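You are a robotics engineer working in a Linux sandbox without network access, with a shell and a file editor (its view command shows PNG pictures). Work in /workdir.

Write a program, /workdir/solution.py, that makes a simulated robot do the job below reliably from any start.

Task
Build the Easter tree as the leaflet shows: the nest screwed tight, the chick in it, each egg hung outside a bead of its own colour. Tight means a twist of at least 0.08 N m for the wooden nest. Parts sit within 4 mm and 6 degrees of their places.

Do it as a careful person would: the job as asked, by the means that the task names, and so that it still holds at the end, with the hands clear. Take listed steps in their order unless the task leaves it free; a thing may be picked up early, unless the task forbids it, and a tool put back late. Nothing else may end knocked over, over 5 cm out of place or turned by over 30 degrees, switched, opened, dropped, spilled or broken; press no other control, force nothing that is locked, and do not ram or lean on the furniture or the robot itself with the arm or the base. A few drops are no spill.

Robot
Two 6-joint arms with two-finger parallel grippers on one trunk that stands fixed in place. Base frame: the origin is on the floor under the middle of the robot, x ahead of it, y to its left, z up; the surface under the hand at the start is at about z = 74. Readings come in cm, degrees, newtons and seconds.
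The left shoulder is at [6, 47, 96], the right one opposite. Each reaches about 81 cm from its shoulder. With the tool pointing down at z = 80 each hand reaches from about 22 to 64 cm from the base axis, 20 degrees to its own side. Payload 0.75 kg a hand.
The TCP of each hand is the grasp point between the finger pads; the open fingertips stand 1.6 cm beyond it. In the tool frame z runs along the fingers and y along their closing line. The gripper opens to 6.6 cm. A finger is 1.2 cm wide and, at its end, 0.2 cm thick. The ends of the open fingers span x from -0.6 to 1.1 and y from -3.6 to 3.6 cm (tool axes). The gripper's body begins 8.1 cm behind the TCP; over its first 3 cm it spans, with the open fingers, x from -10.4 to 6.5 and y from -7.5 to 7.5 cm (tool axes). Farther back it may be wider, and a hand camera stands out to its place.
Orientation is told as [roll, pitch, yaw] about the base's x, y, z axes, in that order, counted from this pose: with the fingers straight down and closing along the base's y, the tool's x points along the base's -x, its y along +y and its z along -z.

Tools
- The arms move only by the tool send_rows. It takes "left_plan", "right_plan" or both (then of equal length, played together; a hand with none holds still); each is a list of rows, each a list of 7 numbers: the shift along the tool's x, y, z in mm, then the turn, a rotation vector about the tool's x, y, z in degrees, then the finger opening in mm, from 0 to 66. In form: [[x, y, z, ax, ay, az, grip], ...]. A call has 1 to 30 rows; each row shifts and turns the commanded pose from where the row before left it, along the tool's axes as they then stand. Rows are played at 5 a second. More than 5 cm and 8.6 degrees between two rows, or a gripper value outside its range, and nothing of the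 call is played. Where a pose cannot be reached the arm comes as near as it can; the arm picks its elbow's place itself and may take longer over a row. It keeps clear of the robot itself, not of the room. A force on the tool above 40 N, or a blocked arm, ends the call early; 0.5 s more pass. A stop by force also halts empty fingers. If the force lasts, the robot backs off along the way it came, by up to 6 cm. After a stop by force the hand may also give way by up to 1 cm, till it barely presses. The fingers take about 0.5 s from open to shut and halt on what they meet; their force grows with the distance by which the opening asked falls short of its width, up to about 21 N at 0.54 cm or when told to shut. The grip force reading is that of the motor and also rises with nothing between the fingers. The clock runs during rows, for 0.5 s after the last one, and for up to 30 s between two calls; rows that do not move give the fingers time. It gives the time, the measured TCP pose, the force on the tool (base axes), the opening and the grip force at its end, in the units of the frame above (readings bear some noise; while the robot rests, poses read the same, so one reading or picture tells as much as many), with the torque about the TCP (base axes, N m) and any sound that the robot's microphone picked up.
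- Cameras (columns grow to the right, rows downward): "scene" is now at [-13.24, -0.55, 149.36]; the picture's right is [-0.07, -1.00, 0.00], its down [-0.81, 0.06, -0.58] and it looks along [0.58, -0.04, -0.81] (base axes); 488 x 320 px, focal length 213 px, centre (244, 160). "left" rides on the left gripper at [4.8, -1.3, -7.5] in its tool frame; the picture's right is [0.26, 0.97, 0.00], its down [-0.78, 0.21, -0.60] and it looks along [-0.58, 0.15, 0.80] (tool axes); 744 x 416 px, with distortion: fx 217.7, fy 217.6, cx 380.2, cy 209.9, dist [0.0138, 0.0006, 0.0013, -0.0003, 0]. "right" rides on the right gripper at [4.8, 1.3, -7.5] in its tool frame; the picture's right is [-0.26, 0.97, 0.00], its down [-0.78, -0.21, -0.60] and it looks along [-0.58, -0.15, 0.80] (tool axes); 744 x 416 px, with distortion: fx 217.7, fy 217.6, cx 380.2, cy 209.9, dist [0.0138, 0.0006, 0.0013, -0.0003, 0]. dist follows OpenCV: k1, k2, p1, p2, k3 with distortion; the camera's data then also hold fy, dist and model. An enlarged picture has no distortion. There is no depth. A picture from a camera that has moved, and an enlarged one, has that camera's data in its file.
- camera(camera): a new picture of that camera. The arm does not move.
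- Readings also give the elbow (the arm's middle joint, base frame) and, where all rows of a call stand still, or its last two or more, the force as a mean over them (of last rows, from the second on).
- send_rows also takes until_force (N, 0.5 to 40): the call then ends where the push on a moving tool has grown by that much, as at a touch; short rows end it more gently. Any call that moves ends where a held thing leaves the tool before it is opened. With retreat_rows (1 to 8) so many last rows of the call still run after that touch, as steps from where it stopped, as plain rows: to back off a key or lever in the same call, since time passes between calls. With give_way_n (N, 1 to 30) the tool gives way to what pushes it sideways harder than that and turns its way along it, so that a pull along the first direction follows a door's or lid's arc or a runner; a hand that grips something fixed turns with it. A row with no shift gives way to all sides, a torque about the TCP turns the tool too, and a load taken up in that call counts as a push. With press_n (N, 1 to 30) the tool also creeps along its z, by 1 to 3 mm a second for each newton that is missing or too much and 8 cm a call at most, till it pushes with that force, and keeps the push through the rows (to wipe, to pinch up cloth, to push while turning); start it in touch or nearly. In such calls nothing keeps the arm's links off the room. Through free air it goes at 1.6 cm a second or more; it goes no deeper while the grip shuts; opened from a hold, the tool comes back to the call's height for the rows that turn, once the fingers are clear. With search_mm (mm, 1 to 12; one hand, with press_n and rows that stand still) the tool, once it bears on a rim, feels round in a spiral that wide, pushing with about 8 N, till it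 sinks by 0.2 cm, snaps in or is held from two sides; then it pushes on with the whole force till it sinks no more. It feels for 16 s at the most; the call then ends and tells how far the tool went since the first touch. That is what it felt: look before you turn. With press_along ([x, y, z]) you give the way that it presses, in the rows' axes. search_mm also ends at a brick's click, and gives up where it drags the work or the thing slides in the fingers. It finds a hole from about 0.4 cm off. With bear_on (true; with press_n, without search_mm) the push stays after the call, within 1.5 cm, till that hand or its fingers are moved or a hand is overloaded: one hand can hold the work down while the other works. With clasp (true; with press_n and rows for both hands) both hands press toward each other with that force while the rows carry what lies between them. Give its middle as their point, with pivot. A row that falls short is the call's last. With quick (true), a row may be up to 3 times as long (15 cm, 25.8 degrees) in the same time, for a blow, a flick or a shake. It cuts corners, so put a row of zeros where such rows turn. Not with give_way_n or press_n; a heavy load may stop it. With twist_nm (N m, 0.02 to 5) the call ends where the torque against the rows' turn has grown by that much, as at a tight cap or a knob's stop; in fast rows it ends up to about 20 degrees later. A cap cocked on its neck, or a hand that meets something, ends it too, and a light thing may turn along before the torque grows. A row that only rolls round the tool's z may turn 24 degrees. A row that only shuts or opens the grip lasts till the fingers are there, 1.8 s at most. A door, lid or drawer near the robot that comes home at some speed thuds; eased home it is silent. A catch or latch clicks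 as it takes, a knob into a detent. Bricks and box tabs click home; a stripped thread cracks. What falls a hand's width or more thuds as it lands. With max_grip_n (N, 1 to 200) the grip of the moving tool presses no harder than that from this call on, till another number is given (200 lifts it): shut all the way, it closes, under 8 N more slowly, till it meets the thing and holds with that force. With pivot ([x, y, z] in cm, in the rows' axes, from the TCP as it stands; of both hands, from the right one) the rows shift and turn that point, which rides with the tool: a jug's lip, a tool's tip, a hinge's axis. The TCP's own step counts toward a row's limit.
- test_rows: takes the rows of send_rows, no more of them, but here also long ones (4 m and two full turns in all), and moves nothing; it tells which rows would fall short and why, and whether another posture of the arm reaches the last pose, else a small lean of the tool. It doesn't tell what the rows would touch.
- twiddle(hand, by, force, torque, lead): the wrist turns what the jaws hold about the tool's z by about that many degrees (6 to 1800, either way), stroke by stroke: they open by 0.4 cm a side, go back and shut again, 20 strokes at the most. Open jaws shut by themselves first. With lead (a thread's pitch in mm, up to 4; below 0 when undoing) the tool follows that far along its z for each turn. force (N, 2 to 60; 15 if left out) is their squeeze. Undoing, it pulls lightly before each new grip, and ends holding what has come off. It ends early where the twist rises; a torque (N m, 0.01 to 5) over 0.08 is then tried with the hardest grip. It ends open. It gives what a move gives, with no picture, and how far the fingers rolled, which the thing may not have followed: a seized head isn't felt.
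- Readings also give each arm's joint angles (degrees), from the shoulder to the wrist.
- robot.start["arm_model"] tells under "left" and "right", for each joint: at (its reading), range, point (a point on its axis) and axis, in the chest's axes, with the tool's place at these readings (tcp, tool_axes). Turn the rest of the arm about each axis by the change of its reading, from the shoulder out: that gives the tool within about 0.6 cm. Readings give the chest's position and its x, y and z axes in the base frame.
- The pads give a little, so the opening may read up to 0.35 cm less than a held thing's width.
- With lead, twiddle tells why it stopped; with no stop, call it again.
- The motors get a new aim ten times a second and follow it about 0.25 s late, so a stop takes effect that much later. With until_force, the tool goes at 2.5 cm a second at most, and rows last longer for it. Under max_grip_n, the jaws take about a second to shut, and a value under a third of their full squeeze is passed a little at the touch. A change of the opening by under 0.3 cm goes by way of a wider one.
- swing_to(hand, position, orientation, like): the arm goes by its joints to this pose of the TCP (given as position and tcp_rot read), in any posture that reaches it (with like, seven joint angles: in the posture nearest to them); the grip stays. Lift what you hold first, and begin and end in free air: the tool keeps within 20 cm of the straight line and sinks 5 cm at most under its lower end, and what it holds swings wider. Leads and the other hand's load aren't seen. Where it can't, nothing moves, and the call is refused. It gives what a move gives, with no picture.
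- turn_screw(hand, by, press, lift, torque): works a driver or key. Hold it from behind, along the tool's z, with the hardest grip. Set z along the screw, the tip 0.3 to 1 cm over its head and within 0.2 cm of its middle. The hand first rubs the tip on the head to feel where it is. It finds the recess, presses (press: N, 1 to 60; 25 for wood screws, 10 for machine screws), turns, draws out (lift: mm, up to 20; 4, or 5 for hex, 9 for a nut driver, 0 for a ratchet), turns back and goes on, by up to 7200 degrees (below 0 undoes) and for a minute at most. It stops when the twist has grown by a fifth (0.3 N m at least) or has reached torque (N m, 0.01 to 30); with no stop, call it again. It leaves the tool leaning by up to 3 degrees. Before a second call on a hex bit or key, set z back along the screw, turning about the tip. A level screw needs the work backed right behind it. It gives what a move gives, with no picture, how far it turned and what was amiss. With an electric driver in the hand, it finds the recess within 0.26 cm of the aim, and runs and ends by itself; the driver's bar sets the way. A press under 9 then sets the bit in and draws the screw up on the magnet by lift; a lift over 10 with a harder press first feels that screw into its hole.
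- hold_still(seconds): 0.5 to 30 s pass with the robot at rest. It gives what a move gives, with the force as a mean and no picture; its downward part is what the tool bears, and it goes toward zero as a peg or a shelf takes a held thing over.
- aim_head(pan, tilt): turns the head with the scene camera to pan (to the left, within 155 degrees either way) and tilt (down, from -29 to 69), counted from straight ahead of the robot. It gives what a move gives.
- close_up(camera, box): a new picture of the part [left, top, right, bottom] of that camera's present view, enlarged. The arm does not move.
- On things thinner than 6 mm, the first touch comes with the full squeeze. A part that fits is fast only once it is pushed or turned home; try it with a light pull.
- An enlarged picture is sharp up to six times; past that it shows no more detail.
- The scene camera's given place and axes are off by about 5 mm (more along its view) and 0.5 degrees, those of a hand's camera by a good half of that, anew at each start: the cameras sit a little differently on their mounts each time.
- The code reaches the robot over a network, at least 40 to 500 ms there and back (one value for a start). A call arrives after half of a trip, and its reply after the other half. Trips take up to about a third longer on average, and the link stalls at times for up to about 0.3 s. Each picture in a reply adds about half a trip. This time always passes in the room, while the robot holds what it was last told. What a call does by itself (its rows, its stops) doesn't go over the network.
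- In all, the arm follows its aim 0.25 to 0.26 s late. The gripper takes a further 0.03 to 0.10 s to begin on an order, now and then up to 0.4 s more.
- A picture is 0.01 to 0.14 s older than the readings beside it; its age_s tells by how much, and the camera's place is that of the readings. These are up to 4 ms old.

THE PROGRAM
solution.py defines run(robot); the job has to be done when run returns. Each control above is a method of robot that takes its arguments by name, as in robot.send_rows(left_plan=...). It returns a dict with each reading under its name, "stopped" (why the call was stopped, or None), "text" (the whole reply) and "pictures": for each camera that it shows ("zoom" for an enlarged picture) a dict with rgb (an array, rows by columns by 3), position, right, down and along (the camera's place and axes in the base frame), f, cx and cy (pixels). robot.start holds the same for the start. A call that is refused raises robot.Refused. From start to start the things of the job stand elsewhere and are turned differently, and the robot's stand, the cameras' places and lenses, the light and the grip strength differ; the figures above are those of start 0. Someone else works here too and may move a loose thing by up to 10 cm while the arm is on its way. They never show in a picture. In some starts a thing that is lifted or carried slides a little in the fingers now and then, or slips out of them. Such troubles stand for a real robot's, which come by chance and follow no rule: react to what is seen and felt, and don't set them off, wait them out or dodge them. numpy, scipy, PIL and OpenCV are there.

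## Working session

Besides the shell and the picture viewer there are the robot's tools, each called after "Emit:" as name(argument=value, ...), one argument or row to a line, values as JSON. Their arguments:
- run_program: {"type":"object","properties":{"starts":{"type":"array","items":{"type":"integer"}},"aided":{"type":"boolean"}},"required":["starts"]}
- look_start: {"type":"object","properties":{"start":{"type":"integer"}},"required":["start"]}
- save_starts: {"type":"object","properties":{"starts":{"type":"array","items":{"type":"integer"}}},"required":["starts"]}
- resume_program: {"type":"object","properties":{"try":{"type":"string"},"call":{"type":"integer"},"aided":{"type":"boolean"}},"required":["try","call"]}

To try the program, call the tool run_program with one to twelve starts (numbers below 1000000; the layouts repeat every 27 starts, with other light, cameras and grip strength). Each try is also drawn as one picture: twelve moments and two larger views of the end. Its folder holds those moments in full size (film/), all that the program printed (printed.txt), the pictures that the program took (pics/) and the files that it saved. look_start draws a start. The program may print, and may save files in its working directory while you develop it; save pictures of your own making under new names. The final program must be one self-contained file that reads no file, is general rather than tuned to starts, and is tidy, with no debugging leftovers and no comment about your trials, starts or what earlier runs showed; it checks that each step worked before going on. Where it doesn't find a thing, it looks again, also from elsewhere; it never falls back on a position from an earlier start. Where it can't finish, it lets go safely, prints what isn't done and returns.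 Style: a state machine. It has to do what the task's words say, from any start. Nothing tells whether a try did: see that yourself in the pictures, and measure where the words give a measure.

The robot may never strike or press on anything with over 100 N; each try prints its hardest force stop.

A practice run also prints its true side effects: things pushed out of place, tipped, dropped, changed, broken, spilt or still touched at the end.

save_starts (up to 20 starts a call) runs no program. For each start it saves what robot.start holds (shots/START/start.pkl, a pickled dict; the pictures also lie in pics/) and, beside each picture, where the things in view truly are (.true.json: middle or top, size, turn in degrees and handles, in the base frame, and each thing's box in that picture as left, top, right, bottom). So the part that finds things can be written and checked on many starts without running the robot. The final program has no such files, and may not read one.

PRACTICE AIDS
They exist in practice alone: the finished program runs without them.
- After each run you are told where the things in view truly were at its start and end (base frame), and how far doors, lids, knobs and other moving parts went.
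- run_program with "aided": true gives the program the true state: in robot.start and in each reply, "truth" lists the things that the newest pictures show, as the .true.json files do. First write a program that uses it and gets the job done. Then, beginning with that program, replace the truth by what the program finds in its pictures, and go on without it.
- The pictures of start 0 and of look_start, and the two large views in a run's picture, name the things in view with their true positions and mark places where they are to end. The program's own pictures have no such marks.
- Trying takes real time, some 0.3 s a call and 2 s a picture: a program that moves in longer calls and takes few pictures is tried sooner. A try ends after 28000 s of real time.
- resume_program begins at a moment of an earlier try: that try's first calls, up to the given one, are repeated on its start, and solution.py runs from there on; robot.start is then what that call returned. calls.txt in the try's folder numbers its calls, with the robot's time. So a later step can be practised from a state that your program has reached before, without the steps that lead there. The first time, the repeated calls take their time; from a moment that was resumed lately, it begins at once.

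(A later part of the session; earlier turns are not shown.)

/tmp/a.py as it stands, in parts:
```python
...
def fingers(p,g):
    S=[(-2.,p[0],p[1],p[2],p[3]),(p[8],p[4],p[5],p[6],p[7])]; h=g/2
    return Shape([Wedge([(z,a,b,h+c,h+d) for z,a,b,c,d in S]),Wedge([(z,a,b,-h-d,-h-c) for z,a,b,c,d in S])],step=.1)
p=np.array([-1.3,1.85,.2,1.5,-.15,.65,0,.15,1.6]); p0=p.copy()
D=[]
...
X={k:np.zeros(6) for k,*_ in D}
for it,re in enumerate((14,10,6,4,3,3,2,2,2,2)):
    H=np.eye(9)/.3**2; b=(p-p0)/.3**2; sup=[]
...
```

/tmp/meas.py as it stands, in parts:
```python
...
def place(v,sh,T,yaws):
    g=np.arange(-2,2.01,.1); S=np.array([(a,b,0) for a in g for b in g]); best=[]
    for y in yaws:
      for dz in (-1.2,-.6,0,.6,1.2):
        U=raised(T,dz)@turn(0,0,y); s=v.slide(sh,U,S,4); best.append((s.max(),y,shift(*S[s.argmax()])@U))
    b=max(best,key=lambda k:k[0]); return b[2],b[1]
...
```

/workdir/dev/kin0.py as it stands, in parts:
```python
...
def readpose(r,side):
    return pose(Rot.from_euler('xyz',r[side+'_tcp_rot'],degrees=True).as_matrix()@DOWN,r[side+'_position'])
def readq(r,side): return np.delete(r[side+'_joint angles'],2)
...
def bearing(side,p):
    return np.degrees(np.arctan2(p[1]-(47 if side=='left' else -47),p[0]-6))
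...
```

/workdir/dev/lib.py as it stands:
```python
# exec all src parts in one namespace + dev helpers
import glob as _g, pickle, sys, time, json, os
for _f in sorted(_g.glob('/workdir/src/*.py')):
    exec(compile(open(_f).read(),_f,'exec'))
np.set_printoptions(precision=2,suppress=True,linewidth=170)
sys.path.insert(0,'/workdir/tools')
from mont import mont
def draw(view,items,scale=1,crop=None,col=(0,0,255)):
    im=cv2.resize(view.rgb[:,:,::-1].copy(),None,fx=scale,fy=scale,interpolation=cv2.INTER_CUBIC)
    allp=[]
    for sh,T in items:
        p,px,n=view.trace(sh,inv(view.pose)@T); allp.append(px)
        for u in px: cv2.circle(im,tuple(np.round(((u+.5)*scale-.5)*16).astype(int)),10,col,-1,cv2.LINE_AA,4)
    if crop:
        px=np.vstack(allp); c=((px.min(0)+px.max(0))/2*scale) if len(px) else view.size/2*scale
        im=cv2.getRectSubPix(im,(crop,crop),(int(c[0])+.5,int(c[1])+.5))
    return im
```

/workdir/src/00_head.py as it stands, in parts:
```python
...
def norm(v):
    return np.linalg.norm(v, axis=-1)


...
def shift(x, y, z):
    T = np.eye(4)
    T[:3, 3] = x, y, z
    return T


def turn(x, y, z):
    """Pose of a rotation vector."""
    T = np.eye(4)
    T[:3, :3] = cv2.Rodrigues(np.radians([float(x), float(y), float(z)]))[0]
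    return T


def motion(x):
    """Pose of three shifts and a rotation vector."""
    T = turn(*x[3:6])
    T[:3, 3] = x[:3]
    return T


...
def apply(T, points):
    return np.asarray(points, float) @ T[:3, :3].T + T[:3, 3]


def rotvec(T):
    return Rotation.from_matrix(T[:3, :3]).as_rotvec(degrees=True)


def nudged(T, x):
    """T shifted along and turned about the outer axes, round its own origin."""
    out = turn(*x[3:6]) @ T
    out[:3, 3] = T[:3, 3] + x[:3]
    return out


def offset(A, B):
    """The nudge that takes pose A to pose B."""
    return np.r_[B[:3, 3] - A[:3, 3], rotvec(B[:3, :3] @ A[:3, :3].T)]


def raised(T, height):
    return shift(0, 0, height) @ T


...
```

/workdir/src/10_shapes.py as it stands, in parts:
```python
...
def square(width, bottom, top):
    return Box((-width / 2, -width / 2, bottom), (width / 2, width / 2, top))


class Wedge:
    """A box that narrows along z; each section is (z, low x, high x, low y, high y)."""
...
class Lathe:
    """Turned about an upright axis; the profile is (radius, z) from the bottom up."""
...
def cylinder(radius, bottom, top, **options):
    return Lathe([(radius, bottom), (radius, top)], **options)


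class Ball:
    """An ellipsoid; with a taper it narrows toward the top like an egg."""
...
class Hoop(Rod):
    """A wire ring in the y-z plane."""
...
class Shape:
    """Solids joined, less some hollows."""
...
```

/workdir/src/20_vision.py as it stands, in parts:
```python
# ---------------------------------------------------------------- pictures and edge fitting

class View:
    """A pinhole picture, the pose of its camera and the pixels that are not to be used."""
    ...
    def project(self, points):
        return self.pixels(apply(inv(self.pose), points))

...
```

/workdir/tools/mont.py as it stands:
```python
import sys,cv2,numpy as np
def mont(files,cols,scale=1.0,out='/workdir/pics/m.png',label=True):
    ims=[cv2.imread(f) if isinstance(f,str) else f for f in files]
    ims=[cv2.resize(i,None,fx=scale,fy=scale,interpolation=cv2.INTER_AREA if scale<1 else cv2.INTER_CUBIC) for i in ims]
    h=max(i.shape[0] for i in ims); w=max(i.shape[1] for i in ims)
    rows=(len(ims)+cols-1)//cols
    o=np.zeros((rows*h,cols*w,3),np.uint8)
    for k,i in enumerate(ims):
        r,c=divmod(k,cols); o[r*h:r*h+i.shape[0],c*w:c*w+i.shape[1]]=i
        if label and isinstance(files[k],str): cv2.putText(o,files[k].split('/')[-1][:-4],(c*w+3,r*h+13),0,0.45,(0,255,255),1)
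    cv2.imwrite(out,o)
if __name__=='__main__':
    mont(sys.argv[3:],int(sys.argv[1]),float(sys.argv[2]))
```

View /workdir/pics/m.png

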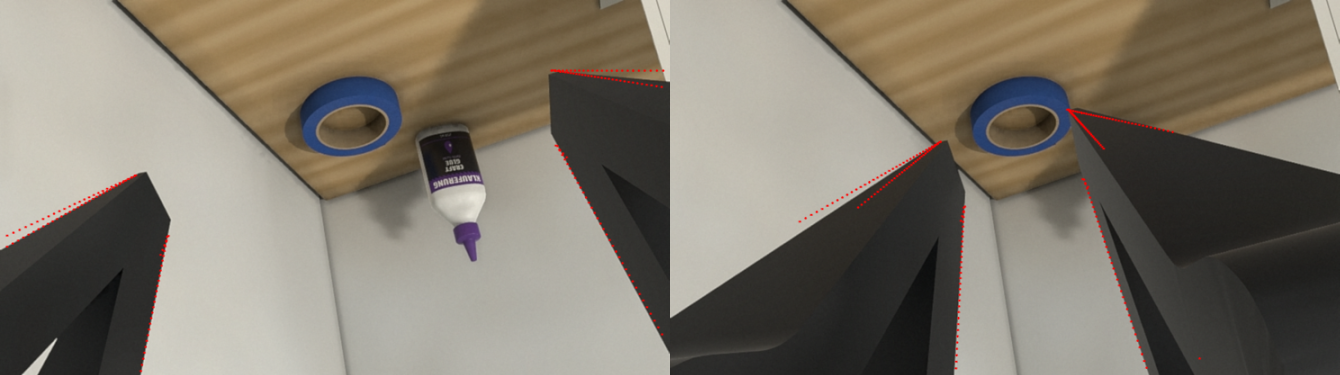

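```bash
cd /workdir; sed -i 's/(p\[8\],p\[4\],p\[5\],p\[6\],p\[7\])/(p[8],p[4],p[5],p[6],p[6]+.06)/; s/p=np.array(\[-1.3,1.85,.2,1.5,-.15,.65,0,.15,1.6\])/p=np.array([-1.2,1.6,.25,1.1,-.35,.85,0,.15,1.6])/; s/S=\[(-2.,/S=[(-1.5,/; s/(14,10,6,4,3,3,2,2,2,2)/(14,10,10,8,6,6,4,3,3,2,2,2,2)/; s/if k>13/if k>3/' /tmp/a.py; python3 /tmp/a.py
```

```text
[-1.279, 1.423, 0.313, 1.599, -0.186, 0.835, 0.005, 0.15, 1.613] [-0.    0.02  0.    0.02 -0.01 -0.03] [0.2  0.14 0.22 0.11 0.09 0.15] [ 0.07 -0.1   0.01  0.3  -0.19 -0.03] [ 0.02  0.02 -0.25  0.03  0.04  0.23] 0.7638462045152992
```

View /workdir/pics/m.png

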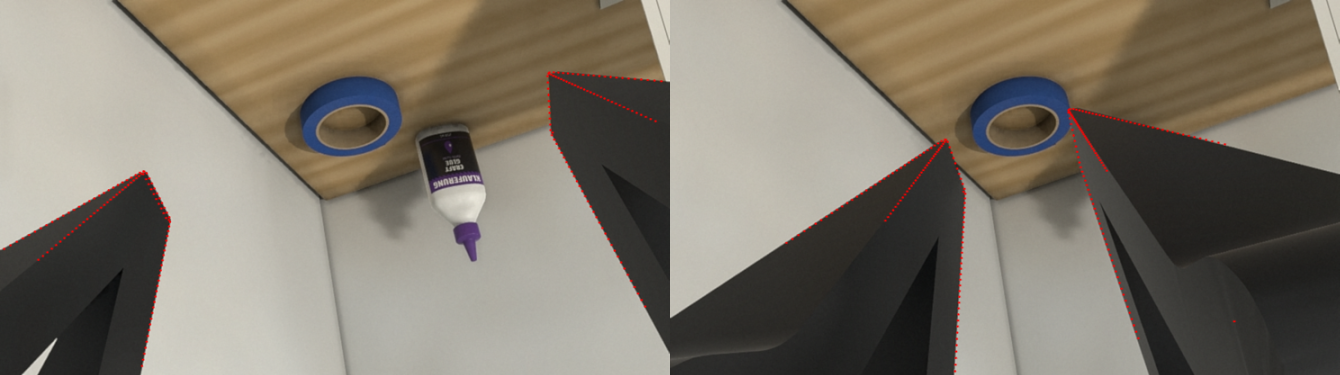

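```bash
cd /workdir
cat > src/15_parts.py <<'EOF'
# ---------------------------------------------------------------- the kit and the hand

TABLE, MAT_TOP = 74.0, 74.6
MAT_HALF = np.array([16.5, 39.0])
PEG, TRUNK_RADIUS, HUB = 1.4, 1.6, 1.2
RING_HEIGHT, ROD_HEIGHT = 5.07, 0.6
RACK_HOLES = [(x, -18 - 5.4 * k) for x in (3.5, 11.5) for k in range(4)]

MAT = Shape([Box((*-MAT_HALF, -0.001), (*MAT_HALF, 0))], step=1.0)
RACKS = Shape([Box((x - 1.9, -36.2, 0), (x + 1.9, -16, 1.3)) for x in (3.5, 11.5)],
              [cylinder(1.3, 0, 1.3, rims=(1,), at=hole) for hole in RACK_HOLES], step=0.7)
LEAFLET = Shape([Box((0, -21, 0), (0.001, 21, 29.7))], step=1.0)
BASE = Shape([Lathe([(7, 0), (7, 1.55), (6.5, 2.03)], rims=(0, 1, 2)), square(PEG, 2.03, 3.57)])


def trunk_shape(shoulder, top, *stud):
    return Shape([cylinder(TRUNK_RADIUS, 0.03, shoulder - 0.03), square(PEG, shoulder - 0.03, top - 0.04), *stud],
                 [square(1.5, 0.03, 1.8)], step=0.16)


def branch_shape(half):
    solids = [cylinder(TRUNK_RADIUS, 0.04, HUB - 0.04)]
    for way in (1, -1):
        knee, tip = (way * (half - 2.05), 0, ROD_HEIGHT), (way * (half - 0.35), 0, 1.85)
        solids += [Rod((way * 1.5, 0, ROD_HEIGHT), knee, 0.3), Rod(knee, tip, 0.3), Ball(tip, 0.3),
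                   Ball((way * (half - 3.22), 0, ROD_HEIGHT), 0.55)]
    return Shape(solids, [square(1.46, 0.04, HUB - 0.04)])


NEST = Shape([Lathe([(1.25, 0), (1.72, 0.65), (2.03, 1.25), (2.1, 1.8), (2.03, 2.38)])],
             [cylinder(1.6, 1.3, 2.38, rims=(1,))], step=0.2)
CHICK = Shape([Ball((0, 0, 1.1), (1.4, 1.4, 1.5)), Ball((0.17, 0, 3.28), 1.03),
               Ball((-0.11, 1.35, 1.55), (0.78, 0.25, 0.53)), Ball((-0.11, -1.35, 1.55), (0.78, 0.25, 0.53)),
               Ball((1.25, 0, 3.2), (0.4, 0.2, 0.2))], [square(6, -1, 0)], step=0.16)
EGG = Shape([Ball((0, 0, 2.03), (1.5, 1.5, 2.05), taper=0.09), Hoop(RING_HEIGHT, 1.04, 0.09)], step=0.16)

FINGER = [(-8.1, -2.3, 2.3, 0.5, 2.9), (-5.2, -3.0, 2.8, 0.6, 2.7),
          (-1.5, -1.28, 1.42, 0.31, 1.6), (1.61, -0.19, 0.835, 0.0, 0.06)]
HAND = Shape([Box((-3.4, -7.5, -10.8), (2.5, 7.5, -8.1)), Box((-11.2, -2.4, -14), (-6, 2.4, -9.3)),
              Box((-7, -1.5, -13.3), (-3, 1.5, -10.5)), cylinder(3.5, -21, -10.5),
              Rod((2, 0, -8.8), (4.6, 0, -8.2), 1.0)])


def fingers_shape(opening):
    half = opening / 2
    return Shape([Wedge([(z, x0, x1, half + y0, half + y1) for z, x0, x1, y0, y1 in FINGER]),
                  Wedge([(z, x0, x1, -half - y1, -half - y0) for z, x0, x1, y0, y1 in FINGER])], step=0.1)


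EOF
cat > src/30_arm.py <<'EOF'
# ---------------------------------------------------------------- one arm


class Setback(Exception):
    """A step did not work; the job goes on from a new look."""


def spin(axis, angles):
    """Rotation matrices about the y or z axis."""
    c, s = np.cos(np.radians(angles)), np.sin(np.radians(angles))
    i, j, k = (2, 0, 1) if axis == "y" else (0, 1, 2)
    R = np.zeros(np.shape(angles) + (3, 3))
    R[..., i, i], R[..., j, j], R[..., i, j], R[..., j, i], R[..., k, k] = c, c, -s, s, 1
    return R


class Arm:
    """Kinematics, calibration and motion of an arm with soft joints."""

    UPPER, FORE, TOOL, CRANK = 30.585, 30.0, 20.0, 11.227
    LIMITS = np.array([[-80, 110], [-60, 66], [34, 160], [-125, 125], [16, 120], [-168, 168]])
    SAG = np.array([0, 0.6, 0.41, 0.73, 0.48, 0])
    STICK = np.array([0.08, 0.09, 0.1, 0.09, 0.19, 0.2])
    STICK_PER_LOAD = np.array([0, 0.36, 0.3, 0.17, 0.12, 0])
    PLAY = np.array([0.17, 0.17, 0.2, 0.3, 0.3, 0.3])

    def __init__(self, robot, side):
        self.robot, self.side = robot, side
        self.sign = 1 if side == "right" else -1
        start = robot.start
        self.shoulder = np.round(np.add(start["chest position"], start["arm_model"][side]["point"][1]), 1)
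        self.errors = np.zeros(14)
        self.error_spread = np.diag(np.array([0.6] * 3 + [0.3] * 3 + [2.0] * 6 + [0.3] * 2) ** 2)
        self.read(start)
        self.mount = inv(self.chain(self.q)[1]) @ View(start["pictures"][side]).pose
        self.opening = min(self.width, 6.6)
        self.aim = self.q - self.SAG * self.load(self.q)
        self.held = None

    def read(self, reply):
        T = shift(*reply[self.side + "_position"])
        angles = reply[self.side + "_tcp_rot"]
        T[:3, :3] = Rotation.from_euler("xyz", angles, degrees=True).as_matrix() * [-1, 1, -1]
        self.q = self.solve(T)
        self.width = reply[self.side + "_grip_width"]
        self.force = np.array(reply[self.side + "_contact_force"])

    # kinematics

    def chain(self, q):
        """Elbow and tool pose of the ideal arm."""
        q = np.moveaxis(np.asarray(q, float), -1, 0)
        waist = spin("z", self.sign * q[0])
        elbow = self.shoulder + self.UPPER * (waist @ spin("y", q[1] + self.CRANK))[..., 2]
        fore = waist @ spin("y", q[1] + q[2])
        R = fore @ spin("z", self.sign * q[3]) @ spin("y", q[4]) @ spin("z", self.sign * q[5])
        T = np.zeros(R.shape[:-2] + (4, 4))
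        T[..., :3, :3], T[..., 3, 3] = R, 1
        T[..., :3, 3] = elbow + self.FORE * fore[..., 2] + self.TOOL * R[..., 2]
        return elbow, T

    def solve(self, T):
        """Joint angles of the ideal arm; stretched straight where the pose is too far."""
        x, y, z = np.moveaxis(T[..., :3, 3] - self.TOOL * T[..., :3, 2] - self.shoulder, -1, 0)
        a, b = self.UPPER, self.FORE
        bend = np.arccos(np.clip((x * x + y * y + z * z - a * a - b * b) / (2 * a * b), -1, 1))
        upper = np.arctan2(np.hypot(x, y), z) - np.arctan2(b * np.sin(bend), a + b * np.cos(bend))
        waist, upper, bend = np.degrees([np.arctan2(y, x), upper, bend])
        W = np.swapaxes(spin("z", waist) @ spin("y", upper + bend), -1, -2) @ T[..., :3, :3]
        roll, pitch, twist = np.degrees([np.arctan2(W[..., 1, 2], W[..., 0, 2]),
                                         np.arccos(np.clip(W[..., 2, 2], -1, 1)),
                                         np.arctan2(W[..., 2, 1], -W[..., 2, 0])])
        return np.stack([self.sign * waist, upper - self.CRANK, bend + self.CRANK,
                         self.sign * roll, pitch, self.sign * twist], -1)

    def corrections(self, errors):
        stand = shift(*self.shoulder) @ motion(errors[:6]) @ shift(*-self.shoulder)
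        return stand, errors[6:12], turn(*errors[12:], 0)

    def tool_at(self, q, errors=None):
        stand, zero, flange = self.corrections(self.errors if errors is None else errors)
        return stand @ self.chain(q + zero)[1] @ flange

    def joints_for(self, T):
        stand, zero, flange = self.corrections(self.errors)
        return self.solve(inv(stand) @ T @ inv(flange)) - zero

    def room(self, q):
        """How far the joints are from the limits that keep the arm handy."""
        return np.minimum(q - self.LIMITS[:, 0], self.LIMITS[:, 1] - q).min(-1)

    @property
    def tool(self):
        return self.tool_at(self.q)

    def calibrate(self, nudge, information):
        """Learns from a picture that shows the tool to be off its reckoned pose by a nudge."""
        slopes = np.stack([offset(self.tool, self.tool_at(self.q, self.errors + 0.01 * e)) / 0.01
                           for e in np.eye(len(self.errors))], 1)
        noise = np.linalg.inv(information + 1e-4 * np.eye(6)) + np.diag(self.PLAY ** 2)
        spread = self.error_spread
        gain = spread @ slopes.T @ np.linalg.inv(slopes @ spread @ slopes.T + noise)
        self.errors = self.errors + gain @ nudge
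        self.error_spread = spread - gain @ slopes @ spread

    # motion

    def load(self, q):
        """The weight that each joint bears, in its own measure."""
        heights = self.chain(np.vstack([q, q + 0.01 * np.eye(6)]))[1][:, 2, 2]
        hand = (heights[0] - heights[1:]) / np.radians(0.01)
        upper, fore = np.sin(np.radians([q[1] + self.CRANK, q[1] + q[2]]))
        return np.array([0, 1.4 * upper + fore + 0.2 * hand[1], fore + 0.2 * hand[2], hand[3], hand[4], 0])

    def stick(self, load):
        return self.STICK + self.STICK_PER_LOAD * np.abs(load)

    def send(self, rows, touching=False, **options):
        """Plays rows and keeps track of the commanded pose, which no reading tells."""
        for first in range(0, len(rows), 30):
            plan = [[float(x) for x in (*row, 10 * self.opening)] for row in rows[first:first + 30]]
            reply = self.robot.send_rows(**{self.side + "_plan": plan}, **options)
            self.read(reply)
            if reply["stopped"]:
                self.aim = self.q - self.SAG * self.load(self.q)
                if not touching:
                    raise Setback(f"the {self.side} arm was stopped: {reply['stopped']}")
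                return reply
        if not touching:
            load = self.load(self.q)
            rest, band = self.q - self.SAG * load, self.stick(load)
            self.aim = np.clip(self.aim, rest - band, rest + band)
        return reply

    def follow(self, path, pace, wait=0, **options):
        """Goes through joint angles at so many cm a row, aiming off for sag and friction."""
        corners = np.vstack([self.q, path])
        dense = np.vstack([corners[:1]] + [np.linspace(a, b, int(np.abs(b - a).max()) + 2)[1:]
                                           for a, b in zip(corners, corners[1:])])
        poses = self.chain(dense)[1]
        turns = Rotation.from_matrix(poses[1:, :3, :3] @ np.swapaxes(poses[:-1, :3, :3], 1, 2)).magnitude()
        effort = np.max([norm(np.diff(poses[:, :3, 3], axis=0)) / pace,
                         np.degrees(turns) / min(7.0, 5 * pace), np.abs(np.diff(dense, axis=0)).max(1) / 10], 0)
        progress = np.r_[0, np.cumsum(effort + 1e-9)]
        count = int(progress[-1] + 1.9)
        strides = np.r_[0.5, np.ones(count - 2), 0.4] if count > 1 else np.ones(1)
        stations = np.cumsum(strides) / strides.sum() * progress[-1]
        last = self.q
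        lag = self.aim + self.SAG * self.load(last) - last
        rows = []
        for q in np.stack([np.interp(stations, progress, column) for column in dense.T], 1):
            load = self.load(q)
            band = self.stick(load)
            lag = np.clip(np.clip(lag, -band, band) + 10 * band * (q - last), -band, band)
            aim = q - self.SAG * load + lag
            for part in self.in_rows(self.aim, aim):
                rows.append(np.r_[10 * part[:3, 3], rotvec(part)])
            last, self.aim = q, aim
        return self.send(rows + [np.zeros(6)] * wait, **options)

    def in_rows(self, a, b):
        step = inv(self.chain(a)[1]) @ self.chain(b)[1]
        if norm(step[:3, 3]) < 4.9 and norm(rotvec(step)) < 8.5:
            return [step]
        return self.in_rows(a, (a + b) / 2) + self.in_rows((a + b) / 2, b)

    def line(self, *poses):
        """Joint angles along straight lines through tool poses."""
        stations = []
        for a, b in zip(poses, poses[1:]):
            way = offset(a, b)
            count = int(max(norm(way[:3]), norm(way[3:]) / 4)) + 1
            stations += [nudged(a, way * (k + 1) / count) for k in range(count)]
        return self.joints_for(np.array(stations))

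    def glide(self, *poses, pace=1.5, **options):
        path = self.line(self.tool, *poses)
        if self.room(path).min() < min(-6, self.room(self.q) - 1):
            raise Setback(f"the {self.side} arm does not reach")
        return self.follow(path, pace, **options)

    def settle(self, T, point=(0, 0, 1), within=0.08):
        """Glides to a pose and corrects till a point of the tool frame is in place."""
        for _ in range(4):
            self.glide(T, wait=1)
            if norm(apply(self.tool, point) - apply(T, point)) < within and norm(offset(self.tool, T)[3:]) < 0.7:
                break

    def grip(self, opening, force=200, **options):
        self.opening = float(np.clip(opening, 0, 6.6))
        return self.send([np.zeros(6)], touching=True, max_grip_n=force, **options)

    # pictures

    def picture(self, points=None, border=1.0):
        """A picture of the hand's camera, enlarged on some points, with the fingers masked."""
        whole = View(self.robot.start["pictures"][self.side])
        whole.pose = self.tool @ self.mount
        view = close_up(self.robot, self.side, whole, points, border)
        mask = np.zeros(view.hidden.shape, np.uint8)
        for finger in fingers_shape(self.width).solids:
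            for pair in zip(finger.corners, finger.corners[1:]):
                pixels = view.pixels(apply(inv(self.mount), np.vstack(pair)))
                cv2.fillConvexPoly(mask, cv2.convexHull(np.clip(pixels, -2e4, 2e4).astype(np.int32)), 1)
        view.hidden = cv2.dilate(mask, np.ones((int(view.f / 70) + 5,) * 2)) > 0
        return view


EOF
cat >> src/20_vision.py <<'EOF'
def close_up(robot, camera, whole, points=None, border=1.0):
    """The part of a camera's whole view that holds some points and a border round them."""
    low, high = np.zeros(2), whole.size
    if points is not None:
        pixels = np.clip(whole.project(points), 0, whole.size)
        margin = border * whole.f / max(apply(inv(whole.pose), points)[:, 2].mean(), 4)
        share = np.clip(((np.ptp(pixels, axis=0) + 2 * margin) / whole.size).max(), 1 / 6, 1)
        middle = (pixels.min(0) + pixels.max(0)) / 2
        low = np.clip(middle - share * whole.size / 2, 0, (1 - share) * whole.size)
        high = low + share * whole.size
    reply = robot.close_up(camera=camera, box=[int(round(x)) for x in (*low, *high)])
    view = View(reply["pictures"]["zoom"])
    view.pose = whole.pose
    return view


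EOF
cat > solution.py <<'EOF'
import sys; sys.path.insert(0,'/workdir/dev')
from lib import *
import kin0
def run(robot):
    rng=np.random.default_rng(0)
    A=Arm(robot,'right'); n=0
    while n<10:
        p=[rng.uniform(35,50),rng.uniform(-30,-5),rng.uniform(93,100)]
        T=kin0.tool(p,kin0.bearing('right',p)+rng.uniform(-50,50),rng.uniform(0,40),0)
        q=A.joints_for(T)
        if A.room(q)<3: continue
        n+=1; E=[]
        def e(): o=offset(T,A.tool); E.append('%s %.1f'%(np.round(o[:3]*10,1),norm(o[3:])))
        A.follow([q],4); e()
        for k in range(3): A.glide(T,wait=1); e()
        A.send([np.zeros(6)]*8); e()
        T=raised(T,-2); A.glide(T,pace=.5,wait=1); e()
        T=raised(T,-1); A.glide(T,pace=.5,wait=1); e()
        print(' | '.join(E))
EOF
```

```text
(no output)
```

Emit:
run_program(
  starts=[2,6],
  aided=true,
)

```text
start 2: the program ran to its end; ended at 119 s after 70 calls; force stops 0; side effects: none; picture: runs/012_start2/film.png
truly, at the start (base frame, cm): long trunk piece middle [58.4, 28.0, 78.7], turned 74.0 degrees; longest branch middle [27.7, 3.0, 75.7], turned -90.0 degrees; hanging egg middle [52.0, -30.0, 77.8], turned -90.0 degrees; hanging egg middle [58.5, -52.1, 77.1], turned 149.0 degrees; short trunk piece middle [41.0, 25.4, 77.7], turned 3.0 degrees; long branch middle [29.1, -28.4, 75.7], turned 89.0 degrees; hanging egg middle [43.5, -25.1, 77.7], turned 173.0 degrees; hanging egg middle [59.8, -45.0, 77.1], turned 80.0 degrees; short trunk piece middle [38.9, 32.5, 77.1], turned -156.0 degrees; short branch middle [34.0, 3.0, 75.7], turned -90.0 degrees; hanging egg middle [35.3, -41.9, 77.7], turned -13.0 degrees; hanging egg middle [65.3, -36.7, 77.1], turned -8.0 degrees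; studded trunk piece middle [41.0, 2.4, 77.3], turned 79.0 degrees; shortest branch middle [34.0, -27.0, 75.7], turned -90.0 degrees; hanging egg middle [43.1, -59.0, 77.1], turned -90.0 degrees; hanging egg middle [44.0, -30.0, 77.8], turned -90.0 degrees
truly, at the end (base frame, cm): long trunk piece middle [58.4, 28.0, 78.7], turned 74.0 degrees; longest branch middle [27.7, 3.0, 75.7], turned -90.0 degrees; hanging egg middle [52.0, -30.0, 77.8], turned -90.0 degrees; hanging egg middle [58.5, -52.1, 77.1], turned 149.0 degrees; short trunk piece middle [41.0, 25.4, 77.7], turned 3.0 degrees; long branch middle [29.1, -28.4, 75.7], turned 89.0 degrees; hanging egg middle [43.5, -25.1, 77.7], turned 173.0 degrees; hanging egg middle [59.8, -45.0, 77.1], turned 80.0 degrees; short trunk piece middle [38.9, 32.5, 77.1], turned -156.0 degrees; short branch middle [34.0, 3.0, 75.7], turned -90.0 degrees; hanging egg middle [35.3, -41.9, 77.7], turned -13.0 degrees; hanging egg middle [65.3, -36.7, 77.1], turned -8.0 degrees; studded trunk piece middle [41.0, 2.4, 77.3], turned 79.0 degrees; shortest branch middle [34.0, -27.0, 75.7], turned -90.0 degrees; hanging egg middle [43.1, -59.0, 77.1], turned -90.0 degrees; hanging egg middle [44.0, -30.0, 77.8], turned -90.0 degrees
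[-0.1  1.2 -2.3] 0.2 | [ 0.1  0.4 -1.9] 0.3 | [ 0.3 -0.4  0.3] 0.1 | [ 0.4 -0.2  0.5] 0.0 | [ 0.3 -0.2  0.7] 0.1 | [0.5 0.8 1.8] 0.3 | [-0.1  0.2  0.9] 0.3
[-1.1 -0.1 -4.1] 0.4 | [1.  1.3 1.2] 0.4 | [0.1 0.3 1.7] 0.4 | [-0.2 -1.3  1. ] 0.3 | [-0.3 -1.5  0.6] 0.2 | [0.9 0.5 2.1] 0.3 | [ 0.3 -0.5  0.6] 0.6
[-1.3 -0.2 -3.5] 0.5 | [-1.6 -1.1 -1.2] 0.4 | [ 0.1 -0.1  1. ] 0.2 | [1.2 0.4 1.3] 0.4 | [1.1 0.3 1.2] 0.4 | [1.3 0.7 2.2] 0.7 | [ 0.4  0.4 -0.2] 0.4
[-0.   0.7  0.8] 0.2 | [ 0.4  1.6 -0.1] 0.5 | [-0.7 -0.9 -1.1] 0.6 | [ 0.3 -0.6 -0.8] 0.2 | [ 0.3 -0.5 -0.1] 0.0 | [0.7 0.5 1.4] 0.7 | [ 0.2  0.2 -1.4] 0.1
[ 1.4  1.8 -1.4] 0.6 | [-0.2 -1.   0.3] 0.2 | [-0.3 -1.   0.3] 0.2 | [-0.6 -0.6 -0.1] 0.1 | [-0.4 -0.4  0.3] 0.1 | [0.3 0.8 0.9] 0.3 | [ 0.2  0.9 -0. ] 0.4
[ 1.1 -0.3 -0.9] 0.6 | [ 1.4 -0.1 -1.8] 0.2 | [-0.4 -0.3  0.1] 0.1 | [-0.8 -0.5  0.3] 0.2 | [-1.  -0.   0.6] 0.2 | [-1.3  0.3  1.2] 0.2 | [-0.9  0.3 -0.1] 0.2
[ 0.6 -0.5 -2.6] 0.3 | [-0.4 -1.3 -1.4] 0.4 | [0.  0.2 2. ] 0.1 | [0.1 0.4 1.6] 0.1 | [-0.1  0.3  1.1] 0.1 | [0.2 0.1 0.6] 0.1 | [-0.2  0.2  0.6] 0.2
[ 0.5  0.3 -2.6] 0.5 | [-0.   0.6  1.6] 0.2 | [-0.5 -0.1  0.2] 0.3 | [-0.5 -0.1  0.3] 0.2 | [-0.3  0.1  0.5] 0.2 | [0.6 0.2 1.3] 0.2 | [-0.5 -0.7 -0.2] 0.3
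[ 0.5 -0.3 -2.8] 0.2 | [ 0.1 -0.6 -0.9] 0.4 | [0.1 0.4 0.8] 0.1 | [0.1 0.8 0.4] 0.4 | [-0.1  0.6  0.4] 0.4 | [ 0.4 -0.8  1. ] 0.3 | [0.1 0.3 0.3] 0.2
[-0.6  0.4 -1.8] 0.1 | [ 0.6  0.7 -0.6] 0.1 | [ 0.6  0.6 -0.4] 0.2 | [0.4 0.4 1. ] 0.3 | [0.2 0.1 1.1] 0.2 | [-1.  -1.1 -1. ] 0.3 | [-0.7 -1.6 -1.3] 0.3

start 6: the program ran to its end; ended at 110 s after 70 calls; force stops 0; side effects: none; picture: runs/012_start6/film.png
truly, at the start (base frame, cm): long trunk piece middle [47.3, 13.8, 79.2], turned 176.0 degrees; longest branch middle [37.1, 10.1, 75.7], turned -97.0 degrees; hanging egg middle [71.2, -49.7, 77.1], turned 82.0 degrees; short trunk piece middle [68.9, 20.2, 77.4], turned 128.0 degrees; long branch middle [37.7, -32.0, 75.7], turned -90.0 degrees; hanging egg middle [60.5, -63.5, 77.1], turned 9.0 degrees; hanging egg middle [37.7, -11.1, 77.7], turned 5.0 degrees; short trunk piece middle [59.9, -2.9, 77.7], turned 74.0 degrees; short branch middle [44.0, -2.0, 75.7], turned -90.0 degrees; hanging egg middle [50.3, -33.3, 77.7], turned -6.0 degrees; hanging egg middle [41.2, -52.0, 77.7], turned -13.0 degrees; studded trunk piece middle [56.3, 14.9, 77.3], turned -20.0 degrees; shortest branch middle [44.0, -32.0, 75.7], turned -90.0 degrees; hanging egg middle [63.6, -31.5, 77.7], turned 90.0 degrees; hanging egg middle [44.3, -45.8, 77.7], turned 43.0 degrees; wooden chick middle [49.9, -2.3, 76.8], turned 78.0 degrees
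truly, at the end (base frame, cm): long trunk piece middle [47.3, 13.8, 79.2], turned 176.0 degrees; longest branch middle [37.1, 10.1, 75.7], turned -97.0 degrees; hanging egg middle [56.5, -35.6, 77.3], turned 19.0 degrees; hanging egg middle [71.2, -49.7, 77.1], turned 82.0 degrees; short trunk piece middle [68.9, 20.2, 77.4], turned 128.0 degrees; long branch middle [37.7, -32.0, 75.7], turned -90.0 degrees; hanging egg middle [60.5, -63.5, 77.1], turned 9.0 degrees; hanging egg middle [37.7, -11.1, 77.7], turned 5.0 degrees; short trunk piece middle [59.9, -2.9, 77.7], turned 74.0 degrees; short branch middle [44.0, -2.0, 75.7], turned -90.0 degrees; hanging egg middle [50.3, -33.3, 77.7], turned -6.0 degrees; hanging egg middle [41.2, -52.0, 77.7], turned -13.0 degrees; studded trunk piece middle [56.3, 14.9, 77.3], turned -20.0 degrees; shortest branch middle [44.0, -32.0, 75.7], turned -90.0 degrees; hanging egg middle [63.6, -31.5, 77.7], turned 90.0 degrees; hanging egg middle [44.3, -45.8, 77.7], turned 43.0 degrees
[-1.   0.3 -2.8] 0.5 | [ 0.2  0.1 -0.7] 0.2 | [ 0.4  0.1 -0.4] 0.3 | [-0.1 -1.1 -0.2] 0.5 | [ 0.3 -0.8  0.7] 0.5 | [ 1.3 -1.5  1.2] 0.2 | [0.1 0.4 1.6] 0.3
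[-1.5  1.7 -1.4] 0.4 | [-0.   0.3 -0.4] 0.4 | [0.1 0.2 0.3] 0.2 | [ 0.6 -0.2  0.8] 0.5 | [1.1 0.  1.5] 0.5 | [ 1.7 -1.7  1.5] 0.4 | [ 0.8 -0.2 -1.1] 0.3
[-0.1  1.4 -1.2] 0.5 | [-1.  -1.9 -0.3] 0.5 | [-0.5 -0.5  0.6] 0.2 | [0.7 1.1 0.3] 0.5 | [0.6 1.  0.3] 0.5 | [0.3 0.5 0.8] 0.3 | [ 0.  -0.1 -0.5] 0.2
[ 1.2 -1.1 -0.9] 0.3 | [-0.   0.4  0.4] 0.2 | [-0.3  0.   0.5] 0.3 | [ 0.4  0.5 -0.9] 0.2 | [ 0.2  0.4 -0.5] 0.2 | [0.8 0.9 0.1] 0.3 | [-0.3  0.6 -1.1] 0.2
[ 0.2  0.9 -1.2] 0.2 | [-0.7 -0.1 -0.3] 0.4 | [-0.6 -0.1 -0.2] 0.2 | [ 0.4 -0.2  0.8] 0.4 | [ 0.7 -0.1  1.1] 0.4 | [ 1.4 -1.4 -0.3] 0.7 | [ 0.3  0.3 -0.2] 0.5
[-0.4  1.   1.1] 0.2 | [-1.6  0.8 -2.1] 0.4 | [-0.4 -0.2 -1.9] 0.3 | [ 1.2 -0.4 -0.2] 0.4 | [ 1.4 -0.5  0.6] 0.5 | [0.6 0.6 1.6] 0.4 | [0.1 0.1 0.6] 0.4
[ 0.3  0.6 -2.6] 0.3 | [-1.  -0.2  0.8] 0.3 | [-0.6 -0.2  0.8] 0.2 | [1.2 0.2 1. ] 0.5 | [1.7 0.4 1.3] 0.6 | [ 2.2 -0.4  1. ] 0.6 | [ 0.7 -0.5 -0.4] 0.4
[-0.5  0.3 -2.2] 0.3 | [-1.5  0.8  1.3] 0.3 | [-0.6  0.7  1.7] 0.3 | [ 0.7 -0.1  0.1] 0.2 | [1.  0.  0.3] 0.2 | [ 1.6 -1.   0.9] 0.3 | [ 0.2 -0.5 -2.1] 0.2
[-1.1  0.3 -3. ] 0.4 | [-0.7 -0.2 -1. ] 0.2 | [ 0.4 -0.5  0.7] 0.1 | [ 1.2 -1.2  0.5] 0.5 | [ 0.9 -1.3  0.5] 0.5 | [0.2 0.7 1. ] 0.3 | [-0.3  0.9  0.7] 0.3
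[ 1.   0.1 -1.1] 0.3 | [-0.   0.4 -0.9] 0.4 | [-0.1  0.5 -0.8] 0.4 | [-0.5  1.9  0.5] 0.4 | [-0.7  1.7  0.6] 0.4 | [0.1 0.2 1.4] 0.6 | [0.6 0.  0.1] 0.3
```

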